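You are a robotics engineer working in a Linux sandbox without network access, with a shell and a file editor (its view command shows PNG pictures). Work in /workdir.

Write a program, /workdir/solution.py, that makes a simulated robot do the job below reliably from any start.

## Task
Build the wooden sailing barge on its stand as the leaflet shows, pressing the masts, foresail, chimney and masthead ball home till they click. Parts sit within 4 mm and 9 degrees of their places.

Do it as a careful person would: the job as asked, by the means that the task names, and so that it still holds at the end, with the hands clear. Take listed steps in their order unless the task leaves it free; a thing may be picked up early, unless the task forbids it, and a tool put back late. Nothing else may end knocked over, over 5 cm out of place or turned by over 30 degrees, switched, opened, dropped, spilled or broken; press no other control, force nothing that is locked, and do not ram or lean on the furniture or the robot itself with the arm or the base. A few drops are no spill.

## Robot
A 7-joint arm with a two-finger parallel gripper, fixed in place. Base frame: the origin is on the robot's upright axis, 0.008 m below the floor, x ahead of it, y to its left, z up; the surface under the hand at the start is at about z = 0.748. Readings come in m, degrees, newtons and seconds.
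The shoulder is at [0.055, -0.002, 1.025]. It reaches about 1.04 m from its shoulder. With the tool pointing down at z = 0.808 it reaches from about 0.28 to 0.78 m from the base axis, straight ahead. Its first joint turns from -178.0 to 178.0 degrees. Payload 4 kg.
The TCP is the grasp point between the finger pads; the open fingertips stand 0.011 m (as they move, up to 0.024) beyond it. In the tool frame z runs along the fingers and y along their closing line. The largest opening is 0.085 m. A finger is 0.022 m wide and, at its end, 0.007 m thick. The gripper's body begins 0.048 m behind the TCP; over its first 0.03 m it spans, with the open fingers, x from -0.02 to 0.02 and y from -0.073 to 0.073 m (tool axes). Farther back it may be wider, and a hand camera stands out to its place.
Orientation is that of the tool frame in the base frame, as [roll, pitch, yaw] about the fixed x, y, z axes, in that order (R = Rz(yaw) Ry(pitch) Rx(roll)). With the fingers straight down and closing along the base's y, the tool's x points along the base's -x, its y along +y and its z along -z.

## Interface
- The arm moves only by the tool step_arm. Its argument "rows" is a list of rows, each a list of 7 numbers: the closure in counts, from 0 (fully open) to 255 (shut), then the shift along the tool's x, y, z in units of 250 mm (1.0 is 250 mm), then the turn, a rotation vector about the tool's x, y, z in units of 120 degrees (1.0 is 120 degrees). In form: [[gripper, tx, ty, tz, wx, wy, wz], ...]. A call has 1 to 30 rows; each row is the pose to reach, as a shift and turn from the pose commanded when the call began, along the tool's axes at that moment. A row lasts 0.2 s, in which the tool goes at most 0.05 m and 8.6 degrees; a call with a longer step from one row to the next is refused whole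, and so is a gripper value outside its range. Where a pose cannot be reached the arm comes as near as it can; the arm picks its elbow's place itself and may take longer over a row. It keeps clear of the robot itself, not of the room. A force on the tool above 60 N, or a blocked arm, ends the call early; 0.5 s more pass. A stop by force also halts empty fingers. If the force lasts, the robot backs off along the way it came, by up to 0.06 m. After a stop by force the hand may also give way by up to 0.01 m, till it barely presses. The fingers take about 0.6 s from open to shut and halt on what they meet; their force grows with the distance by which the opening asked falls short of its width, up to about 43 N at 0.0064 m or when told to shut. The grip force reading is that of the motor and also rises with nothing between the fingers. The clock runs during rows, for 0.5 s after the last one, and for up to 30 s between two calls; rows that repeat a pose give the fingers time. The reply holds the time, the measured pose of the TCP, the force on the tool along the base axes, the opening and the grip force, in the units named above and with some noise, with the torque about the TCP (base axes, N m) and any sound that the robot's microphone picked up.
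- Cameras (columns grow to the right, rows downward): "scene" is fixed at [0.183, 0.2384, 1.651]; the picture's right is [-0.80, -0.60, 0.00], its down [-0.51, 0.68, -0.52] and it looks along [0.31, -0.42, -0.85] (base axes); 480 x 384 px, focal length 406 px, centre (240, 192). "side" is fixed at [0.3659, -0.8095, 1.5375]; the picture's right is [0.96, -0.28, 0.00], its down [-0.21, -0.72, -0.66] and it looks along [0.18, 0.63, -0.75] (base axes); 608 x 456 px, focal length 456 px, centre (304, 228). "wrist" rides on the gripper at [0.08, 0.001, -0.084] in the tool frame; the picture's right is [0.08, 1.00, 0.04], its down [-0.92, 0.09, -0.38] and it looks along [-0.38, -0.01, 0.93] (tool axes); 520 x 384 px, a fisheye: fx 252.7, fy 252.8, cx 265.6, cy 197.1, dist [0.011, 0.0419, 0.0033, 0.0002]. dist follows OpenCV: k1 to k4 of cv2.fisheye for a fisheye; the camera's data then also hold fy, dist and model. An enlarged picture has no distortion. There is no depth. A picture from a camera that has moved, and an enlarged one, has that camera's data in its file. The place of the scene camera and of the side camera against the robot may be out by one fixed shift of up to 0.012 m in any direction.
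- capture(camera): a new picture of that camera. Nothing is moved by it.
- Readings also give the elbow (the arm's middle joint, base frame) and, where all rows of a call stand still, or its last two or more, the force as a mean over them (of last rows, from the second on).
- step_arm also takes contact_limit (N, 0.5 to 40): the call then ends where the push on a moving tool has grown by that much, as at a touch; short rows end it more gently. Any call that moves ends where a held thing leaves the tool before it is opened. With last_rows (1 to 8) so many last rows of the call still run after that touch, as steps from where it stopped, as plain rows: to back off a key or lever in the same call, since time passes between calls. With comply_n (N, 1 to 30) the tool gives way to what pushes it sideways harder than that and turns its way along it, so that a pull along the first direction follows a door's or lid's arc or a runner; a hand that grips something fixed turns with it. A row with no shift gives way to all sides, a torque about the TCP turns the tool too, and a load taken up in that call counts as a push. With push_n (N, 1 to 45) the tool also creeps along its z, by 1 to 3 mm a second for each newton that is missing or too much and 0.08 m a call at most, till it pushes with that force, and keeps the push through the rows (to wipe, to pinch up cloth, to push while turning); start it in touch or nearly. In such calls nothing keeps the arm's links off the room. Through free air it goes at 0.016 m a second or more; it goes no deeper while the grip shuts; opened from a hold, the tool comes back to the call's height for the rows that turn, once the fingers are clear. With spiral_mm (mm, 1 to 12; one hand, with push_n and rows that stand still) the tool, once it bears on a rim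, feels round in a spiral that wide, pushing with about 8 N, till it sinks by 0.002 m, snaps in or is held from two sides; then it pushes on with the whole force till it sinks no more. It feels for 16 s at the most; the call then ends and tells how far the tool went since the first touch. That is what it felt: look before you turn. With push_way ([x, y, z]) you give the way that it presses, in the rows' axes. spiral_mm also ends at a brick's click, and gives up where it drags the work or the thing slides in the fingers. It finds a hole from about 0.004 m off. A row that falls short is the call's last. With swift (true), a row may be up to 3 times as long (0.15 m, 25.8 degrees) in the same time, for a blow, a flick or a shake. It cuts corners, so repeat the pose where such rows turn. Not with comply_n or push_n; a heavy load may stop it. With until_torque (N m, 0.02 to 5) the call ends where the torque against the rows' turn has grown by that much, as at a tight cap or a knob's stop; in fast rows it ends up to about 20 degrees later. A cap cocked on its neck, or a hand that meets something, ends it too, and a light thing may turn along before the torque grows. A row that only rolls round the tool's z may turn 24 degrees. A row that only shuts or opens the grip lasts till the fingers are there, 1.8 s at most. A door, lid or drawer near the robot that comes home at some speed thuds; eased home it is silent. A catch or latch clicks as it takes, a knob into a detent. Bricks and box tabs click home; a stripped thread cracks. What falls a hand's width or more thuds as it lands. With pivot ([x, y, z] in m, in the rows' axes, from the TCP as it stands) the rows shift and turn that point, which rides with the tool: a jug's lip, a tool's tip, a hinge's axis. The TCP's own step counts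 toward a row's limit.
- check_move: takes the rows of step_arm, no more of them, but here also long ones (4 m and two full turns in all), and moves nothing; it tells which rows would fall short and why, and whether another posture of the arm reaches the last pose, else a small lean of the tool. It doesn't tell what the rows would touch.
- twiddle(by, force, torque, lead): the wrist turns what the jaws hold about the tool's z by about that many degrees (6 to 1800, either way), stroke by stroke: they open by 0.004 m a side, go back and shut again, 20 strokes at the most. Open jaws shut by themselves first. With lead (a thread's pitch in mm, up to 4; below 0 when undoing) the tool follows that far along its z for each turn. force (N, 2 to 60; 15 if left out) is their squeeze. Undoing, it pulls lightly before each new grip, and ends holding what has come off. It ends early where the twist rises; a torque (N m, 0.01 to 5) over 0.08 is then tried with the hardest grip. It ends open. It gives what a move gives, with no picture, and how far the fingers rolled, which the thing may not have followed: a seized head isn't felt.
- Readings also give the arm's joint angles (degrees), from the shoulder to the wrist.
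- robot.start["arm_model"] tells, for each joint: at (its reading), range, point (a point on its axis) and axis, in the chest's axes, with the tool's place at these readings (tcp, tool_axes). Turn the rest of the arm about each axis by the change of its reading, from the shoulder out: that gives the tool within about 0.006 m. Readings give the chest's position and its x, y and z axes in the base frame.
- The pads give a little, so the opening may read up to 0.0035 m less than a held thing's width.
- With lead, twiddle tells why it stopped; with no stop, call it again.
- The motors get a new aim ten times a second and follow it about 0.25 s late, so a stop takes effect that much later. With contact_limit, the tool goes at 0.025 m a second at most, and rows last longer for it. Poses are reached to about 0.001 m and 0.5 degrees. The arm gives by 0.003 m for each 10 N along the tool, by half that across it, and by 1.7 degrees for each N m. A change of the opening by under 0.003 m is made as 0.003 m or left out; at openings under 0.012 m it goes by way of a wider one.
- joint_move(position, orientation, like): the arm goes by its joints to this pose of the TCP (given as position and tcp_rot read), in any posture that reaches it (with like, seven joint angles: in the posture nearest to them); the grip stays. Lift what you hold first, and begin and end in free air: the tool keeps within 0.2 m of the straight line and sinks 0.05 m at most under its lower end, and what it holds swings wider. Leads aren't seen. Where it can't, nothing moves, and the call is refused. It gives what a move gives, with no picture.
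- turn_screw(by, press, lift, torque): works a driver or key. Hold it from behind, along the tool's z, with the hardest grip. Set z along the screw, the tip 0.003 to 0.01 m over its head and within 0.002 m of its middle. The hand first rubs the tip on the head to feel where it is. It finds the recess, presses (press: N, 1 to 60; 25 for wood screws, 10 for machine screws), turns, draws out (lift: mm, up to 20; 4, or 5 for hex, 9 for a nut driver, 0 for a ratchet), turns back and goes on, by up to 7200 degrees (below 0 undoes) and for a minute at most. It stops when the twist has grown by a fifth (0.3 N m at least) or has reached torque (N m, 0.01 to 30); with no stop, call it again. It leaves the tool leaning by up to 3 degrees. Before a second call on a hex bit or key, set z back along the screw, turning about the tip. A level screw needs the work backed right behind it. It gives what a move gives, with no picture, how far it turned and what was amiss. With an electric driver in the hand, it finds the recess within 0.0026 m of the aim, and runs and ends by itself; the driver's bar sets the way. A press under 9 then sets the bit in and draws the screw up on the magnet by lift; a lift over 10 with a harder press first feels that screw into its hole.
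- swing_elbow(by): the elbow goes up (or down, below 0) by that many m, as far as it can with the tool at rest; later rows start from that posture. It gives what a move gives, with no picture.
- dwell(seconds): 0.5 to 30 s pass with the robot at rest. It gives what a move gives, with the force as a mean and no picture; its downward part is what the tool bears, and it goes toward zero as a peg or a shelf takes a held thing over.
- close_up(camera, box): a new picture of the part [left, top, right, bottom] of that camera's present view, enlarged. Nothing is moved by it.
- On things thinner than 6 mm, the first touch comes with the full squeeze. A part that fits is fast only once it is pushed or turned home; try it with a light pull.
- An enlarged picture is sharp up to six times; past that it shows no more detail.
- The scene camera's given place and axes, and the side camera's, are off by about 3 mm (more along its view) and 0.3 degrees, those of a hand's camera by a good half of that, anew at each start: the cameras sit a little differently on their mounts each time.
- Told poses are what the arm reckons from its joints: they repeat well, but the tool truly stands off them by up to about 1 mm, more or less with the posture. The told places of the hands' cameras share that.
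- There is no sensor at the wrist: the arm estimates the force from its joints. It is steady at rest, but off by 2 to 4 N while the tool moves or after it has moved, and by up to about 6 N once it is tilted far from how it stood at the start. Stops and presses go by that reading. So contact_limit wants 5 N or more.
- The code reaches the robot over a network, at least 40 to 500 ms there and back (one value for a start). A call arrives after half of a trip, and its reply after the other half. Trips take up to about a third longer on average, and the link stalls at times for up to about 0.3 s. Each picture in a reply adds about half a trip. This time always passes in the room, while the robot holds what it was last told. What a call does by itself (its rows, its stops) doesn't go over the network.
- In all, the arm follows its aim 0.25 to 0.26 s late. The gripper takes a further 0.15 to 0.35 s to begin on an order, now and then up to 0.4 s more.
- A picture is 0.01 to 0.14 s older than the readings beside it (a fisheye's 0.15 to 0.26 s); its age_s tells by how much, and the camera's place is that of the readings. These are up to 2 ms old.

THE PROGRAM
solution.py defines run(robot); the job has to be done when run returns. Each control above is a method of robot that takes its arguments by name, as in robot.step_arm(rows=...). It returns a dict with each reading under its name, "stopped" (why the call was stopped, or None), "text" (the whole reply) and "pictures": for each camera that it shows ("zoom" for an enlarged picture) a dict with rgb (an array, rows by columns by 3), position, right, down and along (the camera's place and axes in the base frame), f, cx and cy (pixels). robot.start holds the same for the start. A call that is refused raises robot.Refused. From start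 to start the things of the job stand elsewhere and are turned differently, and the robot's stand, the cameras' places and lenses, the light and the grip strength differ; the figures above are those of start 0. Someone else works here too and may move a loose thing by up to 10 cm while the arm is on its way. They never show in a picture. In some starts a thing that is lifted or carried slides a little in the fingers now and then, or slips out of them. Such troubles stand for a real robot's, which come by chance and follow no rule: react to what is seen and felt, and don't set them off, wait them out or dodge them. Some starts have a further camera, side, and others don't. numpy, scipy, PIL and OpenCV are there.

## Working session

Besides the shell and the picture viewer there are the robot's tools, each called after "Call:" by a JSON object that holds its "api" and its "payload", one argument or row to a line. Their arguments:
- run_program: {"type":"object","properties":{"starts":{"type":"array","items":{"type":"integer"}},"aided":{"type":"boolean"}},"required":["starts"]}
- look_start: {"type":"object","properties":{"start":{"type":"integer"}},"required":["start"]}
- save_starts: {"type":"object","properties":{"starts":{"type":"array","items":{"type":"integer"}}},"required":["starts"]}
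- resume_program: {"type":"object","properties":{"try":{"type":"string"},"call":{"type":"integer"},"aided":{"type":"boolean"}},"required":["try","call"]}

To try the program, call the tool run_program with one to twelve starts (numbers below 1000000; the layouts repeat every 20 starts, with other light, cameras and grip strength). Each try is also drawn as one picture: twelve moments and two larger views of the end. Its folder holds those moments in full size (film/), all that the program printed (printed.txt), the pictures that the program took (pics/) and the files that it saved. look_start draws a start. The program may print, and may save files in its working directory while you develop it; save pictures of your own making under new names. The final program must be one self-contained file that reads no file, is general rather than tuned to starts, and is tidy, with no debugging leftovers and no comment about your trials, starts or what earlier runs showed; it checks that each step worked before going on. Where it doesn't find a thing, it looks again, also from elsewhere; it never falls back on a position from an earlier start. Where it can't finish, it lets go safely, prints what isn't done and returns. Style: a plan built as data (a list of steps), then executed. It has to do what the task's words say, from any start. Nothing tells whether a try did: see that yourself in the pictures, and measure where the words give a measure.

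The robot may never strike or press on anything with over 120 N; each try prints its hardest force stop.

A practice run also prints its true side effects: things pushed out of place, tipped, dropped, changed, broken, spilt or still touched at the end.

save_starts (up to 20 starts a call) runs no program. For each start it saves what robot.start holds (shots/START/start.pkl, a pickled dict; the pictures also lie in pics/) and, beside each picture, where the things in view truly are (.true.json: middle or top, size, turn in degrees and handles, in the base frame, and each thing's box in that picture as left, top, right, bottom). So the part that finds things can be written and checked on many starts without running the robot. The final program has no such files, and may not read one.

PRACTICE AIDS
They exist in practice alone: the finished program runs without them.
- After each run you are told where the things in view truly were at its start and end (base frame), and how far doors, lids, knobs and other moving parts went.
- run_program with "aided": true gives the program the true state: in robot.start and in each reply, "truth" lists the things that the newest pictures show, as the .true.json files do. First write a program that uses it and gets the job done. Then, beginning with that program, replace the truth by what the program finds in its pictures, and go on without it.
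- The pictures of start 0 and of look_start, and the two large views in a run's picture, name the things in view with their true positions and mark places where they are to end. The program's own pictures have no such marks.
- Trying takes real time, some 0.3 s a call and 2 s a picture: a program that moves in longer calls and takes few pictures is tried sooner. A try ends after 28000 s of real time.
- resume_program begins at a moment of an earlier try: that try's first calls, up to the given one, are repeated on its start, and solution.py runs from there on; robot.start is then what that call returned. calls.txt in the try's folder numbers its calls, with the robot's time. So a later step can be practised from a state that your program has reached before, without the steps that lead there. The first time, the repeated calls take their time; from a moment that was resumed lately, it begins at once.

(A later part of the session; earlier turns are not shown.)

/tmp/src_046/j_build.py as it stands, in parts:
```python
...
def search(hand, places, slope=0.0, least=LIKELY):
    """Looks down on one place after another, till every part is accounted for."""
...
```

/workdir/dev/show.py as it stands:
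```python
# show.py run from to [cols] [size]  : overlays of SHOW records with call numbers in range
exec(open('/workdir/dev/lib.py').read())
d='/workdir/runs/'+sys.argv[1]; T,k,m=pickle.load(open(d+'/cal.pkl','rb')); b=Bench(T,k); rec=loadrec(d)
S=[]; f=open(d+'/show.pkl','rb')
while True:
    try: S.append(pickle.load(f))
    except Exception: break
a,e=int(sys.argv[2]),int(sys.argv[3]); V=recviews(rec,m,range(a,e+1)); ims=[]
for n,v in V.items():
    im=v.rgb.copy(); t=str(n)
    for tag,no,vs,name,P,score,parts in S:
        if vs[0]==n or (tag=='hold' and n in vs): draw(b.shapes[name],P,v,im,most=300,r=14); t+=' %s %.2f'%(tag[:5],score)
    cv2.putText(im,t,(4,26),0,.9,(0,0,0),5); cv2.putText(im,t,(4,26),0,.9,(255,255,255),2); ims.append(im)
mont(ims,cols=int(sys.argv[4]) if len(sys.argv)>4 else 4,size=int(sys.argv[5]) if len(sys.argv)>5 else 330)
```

Call:
{"api": "run_program", "payload": {
  "starts": [146,147,148,149,150,151,152,153,154,155,156,157]
}}

```text
start 146: the program ran to its end; ended at 1286 s after 747 calls; force stops 0; side effects: none; picture: runs/047_start146/film.png
truly, at the start (base frame, m): rudder middle [0.621, 0.152, 0.768], turned 12.0 degrees; leeboard middle [0.595, 0.067, 0.76], turned 10.0 degrees; leeboard middle [0.452, -0.395, 0.756], turned -17.0 degrees; deck cabin middle [0.511, 0.059, 0.767], turned 158.0 degrees; long hatch cover middle [0.448, -0.199, 0.763], turned 156.0 degrees; toy barrel middle [0.402, -0.111, 0.754], turned 49.0 degrees; toy barrel middle [0.415, -0.047, 0.754], turned 71.0 degrees; toy barrel middle [0.494, -0.337, 0.763], turned -44.0 degrees; toy barrel middle [0.533, -0.333, 0.763], turned -102.0 degrees; short hatch cover middle [0.592, -0.384, 0.765], turned -53.0 degrees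; lifebuoy middle [0.472, -0.493, 0.748], turned -10.0 degrees; windlass middle [0.565, -0.446, 0.761], turned -56.0 degrees; topsail middle [0.686, 0.083, 0.766], turned 148.0 degrees; stove chimney middle [0.456, 0.182, 0.75], turned 65.0 degrees; small mast middle [0.76, 0.124, 0.803], turned -91.0 degrees; main mast middle [0.75, -0.401, 0.837], turned -91.0 degrees
truly, at the end (base frame, m): rudder middle [0.681, 0.025, 0.795], turned -91.0 degrees; leeboard middle [0.636, -0.129, 0.795], turned -91.0 degrees; leeboard middle [0.721, -0.131, 0.795], turned -91.0 degrees; deck cabin middle [0.68, -0.059, 0.818], turned 89.0 degrees; long hatch cover middle [0.679, -0.13, 0.816], turned 89.0 degrees; toy barrel middle [0.679, -0.096, 0.829], turned 176.0 degrees; toy barrel middle [0.679, -0.141, 0.829], turned -70.0 degrees; toy barrel middle [0.678, -0.164, 0.829], turned 42.0 degrees; toy barrel middle [0.679, -0.118, 0.829], turned -25.0 degrees; short hatch cover middle [0.676, -0.23, 0.816], turned 89.0 degrees; lifebuoy middle [0.676, -0.231, 0.822], turned 162.0 degrees; windlass middle [0.676, -0.266, 0.811], turned -91.0 degrees; topsail middle [0.678, -0.156, 0.948], turned -91.0 degrees; stove chimney middle [0.68, -0.059, 0.836], turned -1.0 degrees; small mast middle [0.681, 0.003, 0.854], turned -91.0 degrees; main mast middle [0.678, -0.143, 0.889], turned -91.0 degrees
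TROUBLE rudder it slipped out of the fingers
TROUBLE barrel the fingers did not close on it squarely
TROUBLE barrel it is no longer where it was
The barge is built.
calls 747 real 2022 cpu 147

start 147: the program ran to its end; ended at 61 s after 29 calls; force stops 0; side effects: none; picture: runs/047_start147/film.png
truly, at the start (base frame, m): rudder middle [0.536, 0.317, 0.778], turned 53.0 degrees; leeboard middle [0.567, 0.401, 0.758], turned -118.0 degrees; leeboard middle [0.563, -0.227, 0.765], turned 11.0 degrees; deck cabin middle [0.386, 0.216, 0.764], turned -36.0 degrees; long hatch cover middle [0.509, 0.082, 0.771], turned 104.0 degrees; toy barrel middle [0.584, 0.147, 0.768], turned -151.0 degrees; toy barrel middle [0.553, -0.124, 0.768], turned 70.0 degrees; toy barrel middle [0.468, 0.163, 0.759], turned -165.0 degrees; toy barrel middle [0.503, -0.012, 0.768], turned 177.0 degrees; short hatch cover middle [0.489, -0.31, 0.766], turned -13.0 degrees; lifebuoy middle [0.538, -0.064, 0.762], turned 4.0 degrees; windlass middle [0.496, -0.16, 0.766], turned 22.0 degrees; topsail middle [0.682, 0.292, 0.77], turned -155.0 degrees; stove chimney middle [0.627, 0.338, 0.764], turned -129.0 degrees; small mast middle [0.774, 0.295, 0.807], turned -93.0 degrees; main mast middle [0.748, -0.226, 0.842], turned -93.0 degrees
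truly, at the end (base frame, m): rudder middle [0.536, 0.317, 0.778], turned 53.0 degrees; leeboard middle [0.567, 0.401, 0.758], turned -118.0 degrees; leeboard middle [0.563, -0.227, 0.765], turned 11.0 degrees; deck cabin middle [0.386, 0.216, 0.764], turned -36.0 degrees; long hatch cover middle [0.509, 0.082, 0.771], turned 104.0 degrees; toy barrel middle [0.584, 0.147, 0.768], turned -151.0 degrees; toy barrel middle [0.553, -0.124, 0.768], turned 70.0 degrees; toy barrel middle [0.468, 0.163, 0.759], turned -165.0 degrees; toy barrel middle [0.503, -0.012, 0.768], turned 177.0 degrees; short hatch cover middle [0.489, -0.31, 0.766], turned -13.0 degrees; lifebuoy middle [0.538, -0.064, 0.762], turned 4.0 degrees; windlass middle [0.496, -0.16, 0.766], turned 22.0 degrees; topsail middle [0.682, 0.292, 0.77], turned -155.0 degrees; stove chimney middle [0.627, 0.338, 0.764], turned -129.0 degrees; small mast middle [0.774, 0.295, 0.807], turned -93.0 degrees; main mast middle [0.748, -0.226, 0.842], turned -93.0 degrees
Stopped: it found no way there; nothing moved. Not done: port leeboard, starboard leeboard, rudder, windlass, short hatch cover, long hatch cover, deck cabin, barrel, barrel, barrel, barrel, lifebuoy, chimney, foresail, main mast, small mast, topsail, masthead ball.
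calls 28 real 60 cpu 3

start 148: the program ran to its end; ended at 1079 s after 529 calls; force stops 0; side effects: barge main is still touched; picture: runs/047_start148/film.png
truly, at the start (base frame, m): rudder middle [0.671, 0.081, 0.763], turned -59.0 degrees; leeboard middle [0.477, 0.098, 0.741], turned 18.0 degrees; leeboard middle [0.59, -0.492, 0.75], turned -167.0 degrees; deck cabin middle [0.695, 0.158, 0.757], turned -131.0 degrees; long hatch cover middle [0.558, -0.066, 0.756], turned 161.0 degrees; toy barrel middle [0.535, -0.22, 0.753], turned 38.0 degrees; toy barrel middle [0.48, -0.222, 0.744], turned -179.0 degrees; toy barrel middle [0.567, -0.136, 0.753], turned 107.0 degrees; toy barrel middle [0.492, -0.164, 0.741], turned -99.0 degrees; short hatch cover middle [0.42, -0.42, 0.746], turned 96.0 degrees; lifebuoy middle [0.647, -0.371, 0.746], turned 45.0 degrees; windlass middle [0.439, -0.325, 0.742], turned -54.0 degrees; topsail middle [0.755, 0.115, 0.755], turned -1.0 degrees; stove chimney middle [0.577, 0.191, 0.748], turned 60.0 degrees; small mast middle [0.837, 0.132, 0.793], turned -94.0 degrees; main mast middle [0.799, -0.402, 0.828], turned -94.0 degrees
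truly, at the end (base frame, m): rudder middle [0.751, 0.036, 0.785], turned -94.0 degrees; leeboard middle [0.696, -0.118, 0.785], turned -94.0 degrees; leeboard middle [0.783, -0.125, 0.785], turned -94.0 degrees; deck cabin middle [0.745, -0.049, 0.808], turned 86.0 degrees; long hatch cover middle [0.74, -0.122, 0.807], turned 86.0 degrees; toy barrel middle [0.743, -0.088, 0.819], turned 59.0 degrees; toy barrel middle [0.739, -0.134, 0.819], turned 0.0 degrees; toy barrel middle [0.737, -0.157, 0.819], turned 171.0 degrees; toy barrel middle [0.74, -0.11, 0.819], turned 47.0 degrees; short hatch cover middle [0.732, -0.223, 0.806], turned -95.0 degrees; lifebuoy middle [0.732, -0.223, 0.813], turned 106.0 degrees; windlass middle [0.729, -0.26, 0.802], turned 85.0 degrees; topsail middle [0.755, 0.115, 0.755], turned -1.0 degrees; stove chimney middle [0.745, -0.049, 0.827], turned 10.0 degrees; small mast middle [0.837, 0.132, 0.793], turned -94.0 degrees; main mast middle [0.359, -0.374, 0.829], turned -78.0 degrees
TROUBLE main mast there is no clear way for the arm
Stopped: it cannot be put down. Not done: main mast, small mast, topsail, masthead ball.
calls 529 real 1696 cpu 119

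start 149: the program ran to its end; ended at 1198 s after 689 calls; force stops 0; side effects: none; picture: runs/047_start149/film.png
truly, at the start (base frame, m): rudder middle [0.599, 0.153, 0.773], turned 161.0 degrees; leeboard middle [0.62, 0.332, 0.75], turned 145.0 degrees; leeboard middle [0.535, -0.301, 0.752], turned 23.0 degrees; deck cabin middle [0.529, 0.17, 0.766], turned 143.0 degrees; long hatch cover middle [0.617, -0.084, 0.765], turned 72.0 degrees; toy barrel middle [0.466, -0.082, 0.753], turned -30.0 degrees; toy barrel middle [0.479, -0.218, 0.753], turned -169.0 degrees; toy barrel middle [0.648, -0.259, 0.762], turned -156.0 degrees; toy barrel middle [0.524, -0.052, 0.762], turned -110.0 degrees; short hatch cover middle [0.6, -0.191, 0.764], turned 19.0 degrees; lifebuoy middle [0.536, -0.157, 0.755], turned -8.0 degrees; windlass middle [0.413, 0.009, 0.751], turned 7.0 degrees; topsail middle [0.699, 0.251, 0.765], turned -140.0 degrees; stove chimney middle [0.449, 0.254, 0.749], turned 15.0 degrees; small mast middle [0.785, 0.26, 0.803], turned -87.0 degrees; main mast middle [0.812, -0.284, 0.839], turned -87.0 degrees
truly, at the end (base frame, m): rudder middle [0.709, 0.153, 0.795], turned -87.0 degrees; leeboard middle [0.674, -0.01, 0.795], turned -87.0 degrees; leeboard middle [0.762, -0.005, 0.795], turned -87.0 degrees; deck cabin middle [0.714, 0.066, 0.818], turned 93.0 degrees; long hatch cover middle [0.718, -0.009, 0.817], turned -87.0 degrees; toy barrel middle [0.716, 0.026, 0.83], turned -72.0 degrees; toy barrel middle [0.719, -0.021, 0.83], turned -17.0 degrees; toy barrel middle [0.717, 0.002, 0.83], turned 176.0 degrees; toy barrel middle [0.72, -0.045, 0.83], turned -73.0 degrees; short hatch cover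 middle [0.724, -0.111, 0.816], turned -87.0 degrees; lifebuoy middle [0.724, -0.111, 0.823], turned -161.0 degrees; windlass middle [0.726, -0.149, 0.812], turned 93.0 degrees; topsail middle [0.719, -0.035, 0.954], turned -87.0 degrees; stove chimney middle [0.714, 0.066, 0.837], turned -54.0 degrees; small mast middle [0.709, 0.13, 0.856], turned -86.0 degrees; main mast middle [0.719, -0.022, 0.892], turned -87.0 degrees
The barge is built.
calls 689 real 2011 cpu 122

start 150: the program ran to its end; ended at 1106 s after 594 calls; force stops 0; side effects: none; picture: runs/047_start150/film.png
truly, at the start (base frame, m): rudder middle [0.598, -0.009, 0.77], turned 60.0 degrees; leeboard middle [0.522, 0.145, 0.754], turned 176.0 degrees; leeboard middle [0.536, -0.329, 0.758], turned -177.0 degrees; deck cabin middle [0.49, 0.032, 0.761], turned 70.0 degrees; long hatch cover middle [0.483, -0.091, 0.761], turned -24.0 degrees; toy barrel middle [0.391, -0.158, 0.752], turned -75.0 degrees; toy barrel middle [0.533, -0.012, 0.76], turned -169.0 degrees; toy barrel middle [0.453, -0.335, 0.752], turned -175.0 degrees; toy barrel middle [0.503, -0.514, 0.752], turned -152.0 degrees; short hatch cover middle [0.373, -0.237, 0.754], turned -165.0 degrees; lifebuoy middle [0.489, -0.401, 0.754], turned -114.0 degrees; windlass middle [0.567, -0.232, 0.758], turned 171.0 degrees; topsail middle [0.755, 0.039, 0.763], turned -44.0 degrees; stove chimney middle [0.639, 0.217, 0.748], turned -162.0 degrees; small mast middle [0.778, 0.103, 0.798], turned -94.0 degrees; main mast middle [0.743, -0.399, 0.831], turned -94.0 degrees
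truly, at the end (base frame, m): rudder middle [0.697, 0.013, 0.79], turned -94.0 degrees; leeboard middle [0.647, -0.133, 0.791], turned -94.0 degrees; leeboard middle [0.728, -0.138, 0.791], turned -94.0 degrees; deck cabin middle [0.693, -0.067, 0.812], turned 87.0 degrees; long hatch cover middle [0.688, -0.137, 0.811], turned 86.0 degrees; toy barrel middle [0.688, -0.148, 0.823], turned -2.0 degrees; toy barrel middle [0.686, -0.17, 0.823], turned 31.0 degrees; toy barrel middle [0.689, -0.126, 0.823], turned 96.0 degrees; toy barrel middle [0.69, -0.105, 0.823], turned -154.0 degrees; short hatch cover middle [0.682, -0.232, 0.81], turned -94.0 degrees; lifebuoy middle [0.682, -0.232, 0.817], turned -92.0 degrees; windlass middle [0.68, -0.267, 0.806], turned 86.0 degrees; topsail middle [0.686, -0.16, 0.937], turned -94.0 degrees; stove chimney middle [0.693, -0.067, 0.83], turned 9.0 degrees; small mast middle [0.696, -0.008, 0.847], turned -93.0 degrees; main mast middle [0.687, -0.148, 0.881], turned -94.0 degrees
The barge is built.
calls 594 real 1880 cpu 119

start 151: the program ran to its end; ended at 1658 s after 861 calls; force stops 0; side effects: none; picture: runs/047_start151/film.png
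truly, at the start (base frame, m): rudder middle [0.6, 0.193, 0.778], turned 29.0 degrees; leeboard middle [0.477, 0.147, 0.753], turned 167.0 degrees; leeboard middle [0.583, -0.313, 0.764], turned 15.0 degrees; deck cabin middle [0.519, 0.055, 0.769], turned 51.0 degrees; long hatch cover middle [0.459, -0.068, 0.762], turned -87.0 degrees; toy barrel middle [0.646, -0.063, 0.767], turned -130.0 degrees; toy barrel middle [0.658, -0.308, 0.767], turned 26.0 degrees; toy barrel middle [0.633, -0.099, 0.767], turned 32.0 degrees; toy barrel middle [0.576, -0.178, 0.767], turned 33.0 degrees; short hatch cover middle [0.591, -0.028, 0.77], turned 60.0 degrees; lifebuoy middle [0.613, -0.206, 0.761], turned 173.0 degrees; windlass middle [0.569, -0.463, 0.757], turned -162.0 degrees; topsail middle [0.732, 0.095, 0.77], turned 3.0 degrees; stove chimney middle [0.637, 0.098, 0.763], turned -173.0 degrees; small mast middle [0.802, 0.177, 0.807], turned -84.0 degrees; main mast middle [0.853, -0.339, 0.841], turned -84.0 degrees
truly, at the end (base frame, m): rudder middle [0.737, 0.071, 0.799], turned -84.0 degrees; leeboard middle [0.71, -0.086, 0.799], turned -84.0 degrees; leeboard middle [0.794, -0.077, 0.799], turned -84.0 degrees; deck cabin middle [0.745, -0.011, 0.821], turned 96.0 degrees; long hatch cover middle [0.752, -0.082, 0.82], turned 96.0 degrees; toy barrel middle [0.756, -0.116, 0.832], turned -92.0 degrees; toy barrel middle [0.75, -0.071, 0.832], turned -54.0 degrees; toy barrel middle [0.748, -0.048, 0.832], turned -132.0 degrees; toy barrel middle [0.753, -0.093, 0.832], turned -120.0 degrees; short hatch cover middle [0.762, -0.179, 0.819], turned 96.0 degrees; lifebuoy middle [0.763, -0.178, 0.826], turned -146.0 degrees; windlass middle [0.766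, -0.216, 0.815], turned 96.0 degrees; topsail middle [0.75, -0.107, 0.951], turned -78.0 degrees; stove chimney middle [0.745, -0.011, 0.839], turned -17.0 degrees; small mast middle [0.739, 0.05, 0.857], turned -84.0 degrees; main mast middle [0.753, -0.094, 0.892], turned -84.0 degrees
TROUBLE rudder it slipped out of the fingers
TROUBLE barrel it is no longer where it was
TROUBLE masthead ball it slipped out of the fingers
GONE topsail
The barge is built.
calls 861 real 2537 cpu 163

start 152: the program ran to its end; ended at 1033 s after 605 calls; force stops 0; side effects: none; picture: runs/047_start152/film.png
truly, at the start (base frame, m): rudder middle [0.495, 0.319, 0.779], turned -84.0 degrees; leeboard middle [0.432, 0.282, 0.757], turned 99.0 degrees; leeboard middle [0.514, -0.19, 0.763], turned -153.0 degrees; deck cabin middle [0.503, 0.376, 0.77], turned 169.0 degrees; long hatch cover middle [0.48, 0.13, 0.771], turned -102.0 degrees; toy barrel middle [0.525, 0.069, 0.768], turned 88.0 degrees; toy barrel middle [0.451, 0.008, 0.76], turned 69.0 degrees; toy barrel middle [0.405, -0.245, 0.76], turned 82.0 degrees; toy barrel middle [0.479, -0.314, 0.76], turned 91.0 degrees; short hatch cover middle [0.576, -0.006, 0.771], turned 157.0 degrees; lifebuoy middle [0.414, -0.086, 0.754], turned 67.0 degrees; windlass middle [0.591, -0.196, 0.767], turned -52.0 degrees; topsail middle [0.636, 0.247, 0.771], turned -166.0 degrees; stove chimney middle [0.425, 0.158, 0.756], turned -97.0 degrees; small mast middle [0.726, 0.307, 0.808], turned -85.0 degrees; main mast middle [0.768, -0.211, 0.842], turned -85.0 degrees
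truly, at the end (base frame, m): rudder middle [0.658, 0.202, 0.8], turned -85.0 degrees; leeboard middle [0.629, 0.046, 0.8], turned -85.0 degrees; leeboard middle [0.713, 0.053, 0.8], turned -85.0 degrees; deck cabin middle [0.666, 0.12, 0.822], turned 95.0 degrees; long hatch cover middle [0.671, 0.049, 0.821], turned -86.0 degrees; toy barrel middle [0.673, 0.016, 0.833], turned -55.0 degrees; toy barrel middle [0.668, 0.083, 0.833], turned -4.0 degrees; toy barrel middle [0.672, 0.038, 0.833], turned 142.0 degrees; toy barrel middle [0.67, 0.061, 0.833], turned -33.0 degrees; short hatch cover middle [0.679, -0.049, 0.82], turned 95.0 degrees; lifebuoy middle [0.679, -0.05, 0.827], turned -151.0 degrees; windlass middle [0.682, -0.085, 0.816], turned 95.0 degrees; topsail middle [0.673, 0.024, 0.951], turned -85.0 degrees; stove chimney middle [0.666, 0.12, 0.84], turned 20.0 degrees; small mast middle [0.66, 0.181, 0.858], turned -85.0 degrees; main mast middle [0.672, 0.036, 0.893], turned -85.0 degrees
The barge is built.
calls 605 real 1701 cpu 102

start 153: the program ran to its end; ended at 1228 s after 642 calls; force stops 0; side effects: none; picture: runs/047_start153/film.png
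truly, at the start (base frame, m): rudder middle [0.54, 0.343, 0.767], turned 161.0 degrees; leeboard middle [0.481, 0.467, 0.749], turned 43.0 degrees; leeboard middle [0.573, 0.101, 0.754], turned 5.0 degrees; deck cabin middle [0.391, 0.281, 0.752], turned -65.0 degrees; long hatch cover middle [0.449, 0.102, 0.751], turned 72.0 degrees; toy barrel middle [0.494, -0.049, 0.748], turned 80.0 degrees; toy barrel middle [0.559, 0.017, 0.756], turned 89.0 degrees; toy barrel middle [0.575, 0.225, 0.756], turned 179.0 degrees; toy barrel middle [0.586, -0.035, 0.756], turned -74.0 degrees; short hatch cover middle [0.68, -0.117, 0.759], turned 151.0 degrees; lifebuoy middle [0.571, 0.057, 0.75], turned -9.0 degrees; windlass middle [0.5, 0.259, 0.746], turned -163.0 degrees; topsail middle [0.7, 0.438, 0.759], turned -140.0 degrees; stove chimney middle [0.493, 0.362, 0.744], turned -154.0 degrees; small mast middle [0.769, 0.453, 0.795], turned -84.0 degrees; main mast middle [0.827, -0.059, 0.829], turned -84.0 degrees
truly, at the end (base frame, m): rudder middle [0.704, 0.347, 0.787], turned -83.0 degrees; leeboard middle [0.681, 0.191, 0.788], turned -83.0 degrees; leeboard middle [0.764, 0.202, 0.788], turned -83.0 degrees; deck cabin middle [0.714, 0.266, 0.81], turned 97.0 degrees; long hatch cover middle [0.723, 0.195, 0.808], turned -83.0 degrees; toy barrel middle [0.722, 0.206, 0.821], turned -19.0 degrees; toy barrel middle [0.719, 0.228, 0.821], turned -52.0 degrees; toy barrel middle [0.724, 0.185, 0.821], turned -171.0 degrees; toy barrel middle [0.727, 0.161, 0.821], turned 130.0 degrees; short hatch cover middle [0.734, 0.099, 0.808], turned -83.0 degrees; lifebuoy middle [0.735, 0.1, 0.815], turned -140.0 degrees; windlass middle [0.739, 0.063, 0.804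], turned -83.0 degrees; topsail middle [0.724, 0.171, 0.938], turned -83.0 degrees; stove chimney middle [0.714, 0.266, 0.828], turned -56.0 degrees; small mast middle [0.706, 0.326, 0.845], turned -83.0 degrees; main mast middle [0.723, 0.183, 0.88], turned -83.0 degrees
TROUBLE chimney there is no room to grasp it
The barge is built.
calls 642 real 2043 cpu 227

start 154: the program ran to its end; ended at 1407 s after 844 calls; force stops 0; side effects: none; picture: runs/047_start154/film.png
truly, at the start (base frame, m): rudder middle [0.512, 0.156, 0.766], turned 92.0 degrees; leeboard middle [0.491, 0.046, 0.749], turned 113.0 degrees; leeboard middle [0.461, -0.118, 0.749], turned -69.0 degrees; deck cabin middle [0.587, 0.043, 0.769], turned 172.0 degrees; long hatch cover middle [0.427, -0.285, 0.758], turned -91.0 degrees; toy barrel middle [0.598, -0.202, 0.764], turned -80.0 degrees; toy barrel middle [0.561, -0.115, 0.764], turned -135.0 degrees; toy barrel middle [0.528, -0.291, 0.764], turned -148.0 degrees; toy barrel middle [0.543, -0.165, 0.764], turned 163.0 degrees; short hatch cover middle [0.462, -0.388, 0.758], turned 77.0 degrees; lifebuoy middle [0.65, -0.393, 0.758], turned -7.0 degrees; windlass middle [0.529, -0.454, 0.753], turned -84.0 degrees; topsail middle [0.734, 0.151, 0.767], turned -132.0 degrees; stove chimney middle [0.629, 0.148, 0.76], turned 11.0 degrees; small mast middle [0.841, 0.153, 0.805], turned -95.0 degrees; main mast middle [0.797, -0.38, 0.84], turned -95.0 degrees
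truly, at the end (base frame, m): rudder middle [0.752, 0.058, 0.796], turned -94.0 degrees; leeboard middle [0.698, -0.096, 0.796], turned -94.0 degrees; leeboard middle [0.784, -0.102, 0.797], turned -94.0 degrees; deck cabin middle [0.746, -0.027, 0.82], turned -94.0 degrees; long hatch cover middle [0.741, -0.1, 0.818], turned -94.0 degrees; toy barrel middle [0.744, -0.066, 0.831], turned -58.0 degrees; toy barrel middle [0.739, -0.135, 0.831], turned 92.0 degrees; toy barrel middle [0.74, -0.112, 0.831], turned -88.0 degrees; toy barrel middle [0.742, -0.089, 0.831], turned -164.0 degrees; short hatch cover middle [0.734, -0.2, 0.818], turned 86.0 degrees; lifebuoy middle [0.734, -0.201, 0.825], turned -4.0 degrees; windlass middle [0.73, -0.238, 0.813], turned -94.0 degrees; topsail middle [0.738, -0.125, 0.952], turned -94.0 degrees; stove chimney middle [0.746, -0.027, 0.838], turned 11.0 degrees; small mast middle [0.75, 0.036, 0.856], turned -94.0 degrees; main mast middle [0.739, -0.113, 0.892], turned -94.0 degrees
The barge is built.
calls 844 real 2417 cpu 204

start 155: the program ran to its end; ended at 1470 s after 698 calls; force stops 0; side effects: none; picture: runs/047_start155/film.png
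truly, at the start (base frame, m): rudder middle [0.473, 0.149, 0.774], turned 145.0 degrees; leeboard middle [0.514, 0.271, 0.761], turned -150.0 degrees; leeboard middle [0.546, -0.294, 0.761], turned -104.0 degrees; deck cabin middle [0.381, 0.217, 0.759], turned -90.0 degrees; long hatch cover middle [0.331, -0.114, 0.758], turned -121.0 degrees; toy barrel middle [0.419, 0.08, 0.755], turned 148.0 degrees; toy barrel middle [0.404, -0.121, 0.755], turned 33.0 degrees; toy barrel middle [0.422, -0.048, 0.755], turned 21.0 degrees; toy barrel middle [0.461, -0.107, 0.764], turned -117.0 degrees; short hatch cover middle [0.399, 0.01, 0.758], turned 40.0 degrees; lifebuoy middle [0.517, -0.176, 0.758], turned -112.0 degrees; windlass middle [0.415, -0.311, 0.752], turned 116.0 degrees; topsail middle [0.706, 0.159, 0.766], turned -46.0 degrees; stove chimney middle [0.544, 0.163, 0.76], turned 155.0 degrees; small mast middle [0.745, 0.208, 0.803], turned -93.0 degrees; main mast middle [0.719, -0.307, 0.837], turned -93.0 degrees
truly, at the end (base frame, m): rudder middle [0.667, 0.114, 0.795], turned -93.0 degrees; leeboard middle [0.617, -0.036, 0.795], turned -93.0 degrees; leeboard middle [0.7, -0.041, 0.795], turned -93.0 degrees; deck cabin middle [0.663, 0.031, 0.817], turned 87.0 degrees; long hatch cover middle [0.659, -0.04, 0.816], turned -93.0 degrees; toy barrel middle [0.657, -0.073, 0.828], turned 24.0 degrees; toy barrel middle [0.658, -0.051, 0.828], turned -91.0 degrees; toy barrel middle [0.661, -0.006, 0.828], turned 29.0 degrees; toy barrel middle [0.66, -0.028, 0.828], turned -104.0 degrees; short hatch cover middle [0.653, -0.137, 0.815], turned -93.0 degrees; lifebuoy middle [0.654, -0.137, 0.822], turned 158.0 degrees; windlass middle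 [0.651, -0.173, 0.811], turned 87.0 degrees; topsail middle [0.657, -0.064, 0.945], turned -93.0 degrees; stove chimney middle [0.663, 0.031, 0.835], turned 12.0 degrees; small mast middle [0.665, 0.092, 0.853], turned -93.0 degrees; main mast middle [0.657, -0.051, 0.887], turned -93.0 degrees
TROUBLE windlass the fingers did not close on it squarely
TROUBLE windlass it is no longer where it was
The barge is built.
calls 698 real 2574 cpu 438

start 156: the program ran to its end; ended at 1056 s after 609 calls; force stops 0; side effects: none; picture: runs/047_start156/film.png
truly, at the start (base frame, m): rudder middle [0.396, 0.21, 0.751], turned -8.0 degrees; leeboard middle [0.443, 0.092, 0.739], turned 101.0 degrees; leeboard middle [0.533, -0.39, 0.735], turned 6.0 degrees; deck cabin middle [0.501, 0.132, 0.754], turned -104.0 degrees; long hatch cover middle [0.441, -0.127, 0.749], turned -161.0 degrees; toy barrel middle [0.589, -0.06, 0.75], turned -67.0 degrees; toy barrel middle [0.514, -0.236, 0.75], turned 174.0 degrees; toy barrel middle [0.522, -0.044, 0.75], turned 107.0 degrees; toy barrel middle [0.376, -0.023, 0.741], turned -150.0 degrees; short hatch cover middle [0.441, -0.228, 0.744], turned -145.0 degrees; lifebuoy middle [0.502, -0.279, 0.744], turned -127.0 degrees; windlass middle [0.569, -0.325, 0.748], turned 31.0 degrees; topsail middle [0.624, 0.197, 0.752], turned 178.0 degrees; stove chimney middle [0.508, 0.227, 0.746], turned -132.0 degrees; small mast middle [0.718, 0.237, 0.788], turned -85.0 degrees; main mast middle [0.761, -0.267, 0.821], turned -85.0 degrees
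truly, at the end (base frame, m): rudder middle [0.653, 0.135, 0.78], turned -86.0 degrees; leeboard middle [0.624, -0.017, 0.78], turned -86.0 degrees; leeboard middle [0.705, -0.011, 0.78], turned -86.0 degrees; deck cabin middle [0.66, 0.055, 0.802], turned 95.0 degrees; long hatch cover middle [0.665, -0.014, 0.801], turned -85.0 degrees; toy barrel middle [0.666, -0.024, 0.813], turned -143.0 degrees; toy barrel middle [0.667, -0.047, 0.813], turned -13.0 degrees; toy barrel middle [0.664, -0.003, 0.813], turned -25.0 degrees; toy barrel middle [0.662, 0.019, 0.813], turned -33.0 degrees; short hatch cover middle [0.672, -0.11, 0.8], turned 94.0 degrees; lifebuoy middle [0.672, -0.11, 0.807], turned 173.0 degrees; windlass middle [0.675, -0.145, 0.796], turned -86.0 degrees; topsail middle [0.666, -0.038, 0.928], turned -86.0 degrees; stove chimney middle [0.66, 0.055, 0.82], turned 20.0 degrees; small mast middle [0.654, 0.114, 0.837], turned -86.0 degrees; main mast middle [0.665, -0.026, 0.871], turned -86.0 degrees
The barge is built.
calls 609 real 1800 cpu 146

start 157: the program ran to its end; ended at 1153 s after 679 calls; force stops 0; side effects: none; picture: runs/047_start157/film.png
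truly, at the start (base frame, m): rudder middle [0.454, 0.078, 0.77], turned 64.0 degrees; leeboard middle [0.582, 0.045, 0.766], turned -22.0 degrees; leeboard middle [0.476, -0.287, 0.759], turned 0.0 degrees; deck cabin middle [0.503, 0.148, 0.764], turned -5.0 degrees; long hatch cover middle [0.433, -0.047, 0.763], turned 150.0 degrees; toy barrel middle [0.473, -0.201, 0.76], turned -145.0 degrees; toy barrel middle [0.506, -0.36, 0.768], turned 118.0 degrees; toy barrel middle [0.602, -0.402, 0.768], turned 111.0 degrees; toy barrel middle [0.609, -0.151, 0.768], turned 113.0 degrees; short hatch cover middle [0.594, -0.092, 0.771], turned -7.0 degrees; lifebuoy middle [0.536, -0.219, 0.762], turned 67.0 degrees; windlass middle [0.461, -0.145, 0.758], turned -98.0 degrees; topsail middle [0.681, 0.137, 0.771], turned 3.0 degrees; stove chimney middle [0.55, 0.218, 0.764], turned 149.0 degrees; small mast middle [0.79, 0.136, 0.807], turned -94.0 degrees; main mast middle [0.757, -0.367, 0.84], turned -94.0 degrees
truly, at the end (base frame, m): rudder middle [0.711, 0.045, 0.799], turned -94.0 degrees; leeboard middle [0.66, -0.101, 0.799], turned -94.0 degrees; leeboard middle [0.741, -0.106, 0.799], turned -94.0 degrees; deck cabin middle [0.705, -0.036, 0.821], turned 87.0 degrees; long hatch cover middle [0.7, -0.105, 0.819], turned -94.0 degrees; toy barrel middle [0.702, -0.072, 0.831], turned 117.0 degrees; toy barrel middle [0.698, -0.137, 0.831], turned -56.0 degrees; toy barrel middle [0.701, -0.094, 0.831], turned 149.0 degrees; toy barrel middle [0.7, -0.116, 0.831], turned -166.0 degrees; short hatch cover middle [0.694, -0.2, 0.819], turned -93.0 degrees; lifebuoy middle [0.694, -0.2, 0.825], turned -148.0 degrees; windlass middle [0.692, -0.234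, 0.815], turned 87.0 degrees; topsail middle [0.699, -0.128, 0.946], turned -94.0 degrees; stove chimney middle [0.705, -0.036, 0.838], turned 28.0 degrees; small mast middle [0.709, 0.024, 0.855], turned -94.0 degrees; main mast middle [0.7, -0.116, 0.889], turned -94.0 degrees
TROUBLE windlass the fingers did not close on it squarely
TROUBLE windlass it is no longer where it was
The barge is built.
calls 679 real 1989 cpu 248
```

```bash
cd /workdir; cat runs/047_start147/log.txt | cut -c1-230 | sed 's/F \[[^]]*\]//; s/mean force: \[[^]]*\]//' | grep -v close_up; echo; tail -32 runs/047_start148/log.txt | cut -c1-330 | sed 's/mean force: \[[^]]*\]//' | grep -v close_up
```

```text
  #1 joint_move 0  t 8.40 [ 536.   -85.3 1018.7]  op 85.1 j [-9, 25, 2, 79, -1, 75, 1]
  #2 capture scene
  #3 step_arm 9  t 11.40 [ 620.5   26.3 1080.1]  op 85.1 j [1, 27, -2, 65, 1, 78, -1] 
  #5 step_arm 21  t 16.80 [631.8 -40.9 944.5]  op 85.1 j [6, 33, -8, 90, 44, 54, 46] 
  #8 step_arm 13  t 20.60 [664.5  14.2 905.9]  op 85.1 j [-38, 50, -46, 80, 5, 48, 106] 
  #11 swing_elbow 0 {'by': 0.3} t 22.80 [664.5  14.6 905.1]  op 85.1 j [-25, 44, -19, 81, -23, 50, 126] out of reach, approached as far as the arm can: row 1
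  #12 step_arm 22  t 27.80 [561.   70.5 873.8]  op 85.1 j [70, 47, 59, 125, -33, -2, 4] 
  #14 swing_elbow 0 {'by': 0.3} t 31.70 [561.5  70.7 873.5]  op 85.1 j [39, 34, 11, 124, -83, -34, 62] out of reach, approached as far as the arm can: row 1
  #15 step_arm 12  t 34.90 [615.6  -1.  935.6]  op 85.1 j [-23, 38, -39, 84, -151, -57, 158] 
  #17 swing_elbow 0 {'by': 0.3} t 36.50 [615.9  -1.1 935.6]  op 85.1 j [-12, 34, -20, 84, -166, -55, 169] out of reach, approached as far as the arm can: row 1
  #18 step_arm 18  t 40.70 [644.7 114.2 926.9]  op 85.1 j [-5, 35, -26, 89, -156, -41, 70] 
  #20 step_arm 10  t 43.50 [625.4  34.3 900.6]  op 85.1 j [12, 39, -12, 90, -131, -56, 63] 
  #22 step_arm 12  t 47.20 [ 459.6   24.3 1047.9]  op 85.1 j [-16, 15, -25, 91, -174, -76, 105] 
scene camera 0.79 [-3.59  1.63 -3.47] [-0.1   0.04  0.  ]
hull [683.64  27.64 806.15] scale 1.0035 mount [-2.48 -2.59 -0.26]
  #24 step_arm 21  t 52.80 [ 651.7 -285.1 1047. ]  op 85.1 j [-44, 65, -102, 40, -94, -108, 176] out of reach, approached as far as the arm can: row 18 (row 18: joint 7 at its end (1 is at the shoulder); short 
  #25 step_arm 3  t 54.00 [ 651.6 -285.1 1047.2]  op 85.1 j [-44, 65, -102, 40, -94, -108, 176] 
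  #26 step_arm 13  t 57.20 [ 420.4 -173.1 1046.5]  op 85.1 j [-75, 55, -115, 99, -121, -100, 140] 
REFUSED joint_move it found no way there; nothing moved
  #27 swing_elbow 0 {'by': 0.3} t 59.40 [ 420.4 -173.4 1046.8]  op 85.1 j [-85, 24, -82, 99, -150, -70, 172] out of reach, approached as far as the arm can: row 1
  #28 step_arm 6  t 61.10 [ 420.9 -173.  1046.8]  op 85.1 j [-75, 35, -82, 90, -146, -86, 166] 

lifts boat? 0.58 0.39 0.24 0.18
  #510 step_arm 4  t 1032.20 [ 786.4 -451.3  933.7] F [-1.9, 0.7, -3.0] op 6.0 j [-35, 64, 13, 33, -38, 55, 49] 
watch [ 0.01 -0.23 -0.12]
hold main mast [0.5, 0.5] [71, 165] 0.54 slid [-0.09  0.1  -0.07] turned [-0.1  -0.02  0.6 ] vs truth 
  #513 step_arm 16  t 1038.10 [ 728.  -186.4 1001. ] F [-1.2, 1.9, 10.4] op 6.0 j [-11, 32, 14, 84, -35, 31, 41] 
  #514 step_arm 3  t 1039.60 [ 727.  -186.1 1001.3] F [-0.9, 0.5, 0.4] op 6.0 j [-11, 32, 15, 84, -34, 32, 40] 
  #515 step_arm 14  t 1043.30 [ 444.2 -109.  1028.3] F [-1.4, 2.5, -3.1] op 5.6 j [-14, -7, 11, 129, -27, 24, 42] 
  #516 joint_move 0  t 1046.90 [ 445.4 -107.5 1031. ] F [-0.7, -0.3, -1.6] op 5.6 j [-15, 14, 1, 94, 0, 73, 12]
TROUBLE main mast there is no clear way for the arm
  #517 step_arm 18  t 1051.50 [ 787.8 -457.4  955.3] F [-3.8, 0.2, 9.9] op 5.6 j [-41, 65, -5, 27, -20, 57, 43] 
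  #518 step_arm 5  t 1053.30 [ 787.4 -456.2  994.7] F [-0.8, 0.9, -3.6] op 5.6 j [-40, 68, -3, 12, -19, 69, 38] 
  #519 step_arm 21  t 1058.50 [ 398.6 -212.3 1030.8] F [-1.3, 1.7, -3.4] op 5.6 j [-72, -2, -19, 124, -46, 41, 82] 
  #520 joint_move 0  t 1062.50 [ 398.5 -212.7 1030.3] F [-1.1, -0.6, -2.4] op 5.6 j [-34, 14, -3, 94, 1, 72, 29]
  #521 step_arm 15  t 1066.40 [ 368.7 -411.   930.4] F [-2.0, 1.0, -3.6] op 5.6 j [-75, 27, -2, 108, -53, 43, 107] 
watch [ 0.1  -0.21  0.01]
hold main mast [0.25, 0.23] [74, 77] 0.40 slid [-3.93  0.33  8.12] turned [-0.22  1.26 -1.44] vs truth 
  #524 step_arm 16  t 1072.30 [ 786.2 -456.4  939.2] F [-2.4, 2.7, -3.7] op 5.6 j [-37, 66, 11, 26, -35, 60, 46] 
watch [ 0.05 -0.24 -0.08]
hold main mast [0.23, 0.19] [93, 184] 0.28 slid [-0.69  0.23  7.72] turned [ -0.05 -10.44  -0.03] vs truth 
  #527 step_arm 16  t 1077.90 [ 368.5 -424.4  929.4] F [-2.2, 0.1, -1.6] op 5.6 j [-76, 29, -3, 106, -52, 44, 107] 
watch [ 0.09 -0.1   0.06]
hold main mast [0.18, 0.4] [83, 89] 0.35 slid [-2.85  0.07 -3.53] turned [-0.28  0.55 -0.2 ] vs truth 
```

```bash
cd /workdir && grep -v '^  #' runs/047_start151/log.txt | grep -v ^watch | awk '/STEP topsail/{f=1} f' | grep -v 'amiss? [^t]' | cut -c1-170 | head -60
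```

```text
STEP topsail
recognise topsail 1 score 0.89 moved [ 0.17  0.39 -0.92] axis 0.1 up [0.09 0.   1.  ] other 0.55 vs truth 
recognise topsail 2 score 0.83 moved [-0.05  0.09  0.1 ] axis 0.1 up [0.09 0.   1.  ] other 0.00 vs truth 
take topsail cost 2.00 width 15.12 opening 27.12 polar [ -29.  484.  779.   41.  -12. -106.] put [-11. 710. 964. -36. -11. 107.] axis [0. 1. 0.] tip [ 6.  0. 13.]
hold topsail [0.67, 0.88] [199, 45] 0.76 slid [-0.32  0.64 -0.66] turned [-0.07 -1.73  0.37] vs truth 
host main mast [0.53 0.46 0.55] [-0.02 -2.12  0.  ] boat [ 2.05  0.52 -0.04]
refind board 0.76 [ 0.79 -0.57 -0.  ] 0.02
refind hull 0.73 [-0.2  -0.15 -0.01] 0.03
host main mast [0.63 0.49 0.56] [ 0.06 -2.1   0.  ] boat [ 1.82  0.45 -0.05]
hold topsail [0.8, 0.0] [201, 45] 0.86 slid [-0.59 -0.11  4.35] turned [-0.04 -1.8  -0.45] vs truth 
line_up [-0.23 -1.54  8.2 ] 1.72
host main mast [0.75 0.54 0.6 ] [0.01 0.13 0.  ] boat [ 1.69  0.47 -0.05]
hold topsail [0.93, 0.83] [205, 65] 0.91 slid [-0.2   0.02 -0.12] turned [-0.01 -0.01 -0.01] vs truth 
line_up [-0.68 -0.12 -0.25] 0.20
insert topsail off [-0.05 -0.35  1.9 ]
host main mast [0.64 0.57 0.57] [-0.17 -0.91  0.  ] boat [ 2.58  0.21 -0.05]
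inspect topsail 1 0.86 [-0.03  0.06  1.59] [-0.1  -0.74 -0.14]
STEP masthead ball
recognise masthead ball 1 score 0.99 moved [ 0.7  -0.25  0.04] axis 0.0 up [-0.  0.  1.] other 0.91 vs truth 
recognise masthead ball 2 score 0.98 moved [-0.24  0.1   0.31] axis 0.1 up [ 0. -0.  1.] other 0.64 vs truth 
take masthead ball cost 1.43 width 18.78 opening 30.78 polar [-25. 618. 785.  -5. -14. -19.] put [-12. 713. 998.   1. -15.   3.] axis [0. 1. 0.] tip [-7.  0.  5.]
TROUBLE masthead ball it slipped out of the fingers
search masthead  0.82 [ 126. -160.  -40.] 90 ; missing []
recognise masthead ball 1 score 0.93 moved [-0.38 -0.19 -0.84] axis 12.4 up [ 0.97 -0.   -0.22] other 0.74 vs truth 
recognise masthead ball 2 score 0.93 moved [-0.08 -0.12  0.32] axis 1.0 up [ 0.97 -0.   -0.22] other 0.65 vs truth 
take masthead ball cost 3.66 width 18.78 opening 30.78 polar [ -24.  590.  784.   29.  -32. -138.] put [-10. 707. 982. -58. -17. -74.] axis [0. 1. 0.] tip [-1.  0.  1.]
hold masthead ball [0.99, 0.0] [48, 0] 0.99 slid [-0.1   0.62 -0.02] turned [-0.1   2.1  -0.02] vs truth 
host main mast [0.72 0.69 0.45] [-0.01  1.39  0.  ] boat [ 1.2   0.34 -0.05]
amiss? topsail 1 0.78/0.98/0.5 0.67/0.98/0.8
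hold masthead ball [0.88, 0.0] [46, 8] 0.93 slid [-0.86  0.4   1.53] turned [0.15 4.39 0.27] vs truth 
line_up [ 0.41 -1.74 11.22] 2.28
host main mast [0.76 0.62 0.71] [-0.14 -0.01  0.  ] boat [ 1.19  0.19 -0.05]
hold masthead ball [0.91, 0.93] [49, 16] 0.92 slid [ 0.01  0.07 -0.12] turned [0.01 1.27 0.07] vs truth 
line_up [-0.42  0.66  0.57] 1.30
insert masthead ball off [-0.19 -0.17  0.68]
host main mast [0.76 0.73 0.63] [0.48 0.57 0.  ] boat [ 0.67  0.73 -0.05]
inspect masthead ball 1 0.97 [-0.09  0.13  0.63] [-0.39  0.94  0.54]
refind board 0.78 [ 0.73 -0.24 -0.  ] 0.03
refind hull 0.69 [-0.88 -0.03 -0.01] 0.06
amiss? topsail 1 0.44/0.32/1.0 0.43/0.31/1.0
amiss? topsail 2 0.37/0.91/0.3 0.38/0.90/0.7
GONE topsail
STEP topsail
search topsail 0.48 [-297.  126.  -44.] 89 ; missing ['topsail']
search boat 0.00 topsail 0.45 [-21.18 -34.9   42.49] [-0.22  0.25  0.94]
search boat 110.00 topsail 0.71 [  9.46  -2.53 145.61] [ 0.01 -0.03  1.  ]
host main mast [0.81 0.37 0.73] [ 0.99 -1.65  0.  ] boat [ 1.53  1.53 -0.06]
inspect topsail 1 0.86 [ 0.05 -0.13  0.9 ] [-0.1   0.1   6.03]
```

```bash
cd /workdir && awk '/STEP main mast/{f=1} f' runs/047_start148/log.txt | head -24 | cut -c1-230 | sed 's/mean force: \[[^]]*\]//'; python3 dev/show.py 047_start148 495 529 4 380; python3 - <<'E'
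import re,glob
for d in sorted(glob.glob('/workdir/runs/0[234]*')):
    try: L=open(d+'/log.txt').read().split('\n')
    except: continue
    prev=1; out=[]
    for l in L:
        m=re.search(r'#(\d+) (\w+).* j \[([^]]*)\]',l)
        if m:
            j=list(map(int,m[3].split(','))); s=j[5]>0
            if s!=prev: out.append('%s %s %s'%(m[1],m[2][:5],j[4:6]))
            prev=s
        if 'REFUSED' in l: out.append(l[:50])
    if out: print(d[-12:],out[:8])
E
```

```text
STEP main mast
  #498 swing_elbow 0 {'by': 0.3} t 1011.30 [ 643.3 -278.9  927.5] F [-1.5, 2.5, -3.1] op 85.3 j [-47, 40, -10, 85, -42, 42, 109] out of reach, approached as far as the arm can: row 1
  #499 step_arm 8  t 1013.80 [ 701.3 -411.5  928.6] F [-1.9, 3.2, -4.5] op 85.3 j [-52, 51, -13, 70, -45, 36, 115] 
  #500 close_up wrist
recognise main mast 1 score 0.74 moved [ 0.95  2.41 -1.64] axis 1.6 up [ 0.03 -0.    1.  ] other 0.00 vs truth 
  #501 step_arm 10  t 1017.60 [ 760.6 -448.7  936.2] F [-0.3, 2.5, -2.5] op 85.3 j [-36, 59, 12, 42, -39, 52, 53] 
  #502 close_up wrist
recognise main mast 2 score 0.65 moved [-0.85  0.48  1.35] axis 0.3 up [0.03 0.   1.  ] other 0.00 vs truth 
take main mast cost 1.58 width 7.94 opening 19.94 polar [-32. 855. 902.  16. -34.  28.] put [-16. 691. 952.   7. -37.  11.] axis [1. 0. 0.] tip [  0.   6. 141.]
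  #503 step_arm 3  t 1020.60 [ 760.6 -448.8  936.3] F [-0.3, 2.5, -2.5] op 20.4 j [-36, 59, 12, 42, -39, 52, 53] 
  #504 step_arm 3  t 1022.10 [ 768.  -449.5  925.8] F [-1.1, 1.0, -3.3] op 20.4 j [-36, 60, 12, 41, -39, 51, 53] 
  #505 step_arm 13 {'contact_limit': 6} t 1025.60 [ 786.2 -451.2  902.1] F [-2.8, 1.5, -1.1] op 20.4 j [-35, 64, 12, 36, -39, 51, 51] 
  #506 step_arm 3  t 1027.40 [ 786.3 -451.2  902.4] F [-2.7, 1.6, -1.2] op 8.0 j [-35, 64, 12, 36, -39, 51, 51] 
  #507 step_arm 5  t 1029.30 [ 786.1 -450.7  914. ] F [-2.0, 1.8, -4.8] op 8.0 j [-35, 64, 13, 36, -38, 53, 50] 
  #508 close_up wrist
  #509 close_up wrist
lifts boat? 0.58 0.39 0.24 0.18
  #510 step_arm 4  t 1032.20 [ 786.4 -451.3  933.7] F [-1.9, 0.7, -3.0] op 6.0 j [-35, 64, 13, 33, -38, 55, 49] 
  #511 close_up wrist
  #512 close_up scene
watch [ 0.01 -0.23 -0.12]
hold main mast [0.5, 0.5] [71, 165] 0.54 slid [-0.09  0.1  -0.07] turned [-0.1  -0.02  0.6 ] vs truth 
  #513 step_arm 16  t 1038.10 [ 728.  -186.4 1001. ] F [-1.2, 1.9, 10.4] op 6.0 j [-11, 32, 14, 84, -35, 31, 41] 
  #514 step_arm 3  t 1039.60 [ 727.  -186.1 1001.3] F [-0.9, 0.5, 0.4] op 6.0 j [-11, 32, 15, 84, -34, 32, 40] 
/025_start46 ['9 step_ [-66, 0]', '12 step_ [-14, 56]']
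/025_start48 ['102 step_ [38, -1]', '105 step_ [45, 60]', '132 step_ [-35, -4]', '146 step_ [7, 30]']
/025_start59 ['76 step_ [-67, -3]', '79 step_ [-22, 58]']
/025_start70 ['11 step_ [-56, 0]', '14 swing [-94, 34]']
s/026_start2 ['209 step_ [53, -2]', '219 joint [0, 74]', '271 step_ [25, -13]', '277 step_ [-66, 51]', '305 step_ [63, -1]', '315 joint [0, 74]']
s/026_start7 ['12 swing [-35, 0]', '13 step_ [-34, 61]', 'REFUSED joint_move it found no way there; nothing ', 'REFUSED joint_move it found no way there; nothing ', 'REFUSED joint_move it found no way there; nothing ']
s/026_start9 ['484 step_ [48, -15]', '498 step_ [-48, 65]']
027_start102 ['132 step_ [-72, -12]', '134 step_ [-79, 11]']
027_start107 ['9 step_ [-19, 0]', '12 step_ [-26, 59]']
027_start108 ['128 step_ [-3, -4]', '139 step_ [31, 35]']
027_start109 ['376 step_ [-48, -1]', '378 step_ [-48, 7]']
027_start110 ['11 step_ [-73, -7]', '14 step_ [25, 56]']
035_start113 ['REFUSED joint_move it found no way there; nothing ', '494 joint [9, -41]', '514 joint [0, 74]']
035_start119 ['9 step_ [-55, -2]', '12 step_ [-1, 54]', '62 step_ [-41, -2]', '65 step_ [-20, 55]']
042_start126 ['9 step_ [-61, 0]', '12 step_ [-13, 56]']
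042_start127 ['11 step_ [-34, 0]', '14 step_ [-34, 61]']
042_start128 ['150 step_ [10, -4]', '161 step_ [12, 27]']
046_start132 ['178 step_ [68, -3]', '181 step_ [21, 91]']
046_start137 ['10 step_ [-53, -2]', '13 step_ [-11, 56]']
046_start138 ['442 step_ [48, -4]', '445 step_ [50, 3]']
046_start145 ['252 step_ [22, -4]', '264 step_ [33, 41]']
047_start147 ['12 step_ [-33, -2]', 'REFUSED joint_move it found no way there; nothing ']
047_start148 ['109 step_ [-32, -4]', '121 step_ [10, 31]']
047_start150 ['10 step_ [-71, -5]', '13 step_ [7, 53]']
047_start157 ['11 step_ [-51, -3]', '14 step_ [3, 55]']
```

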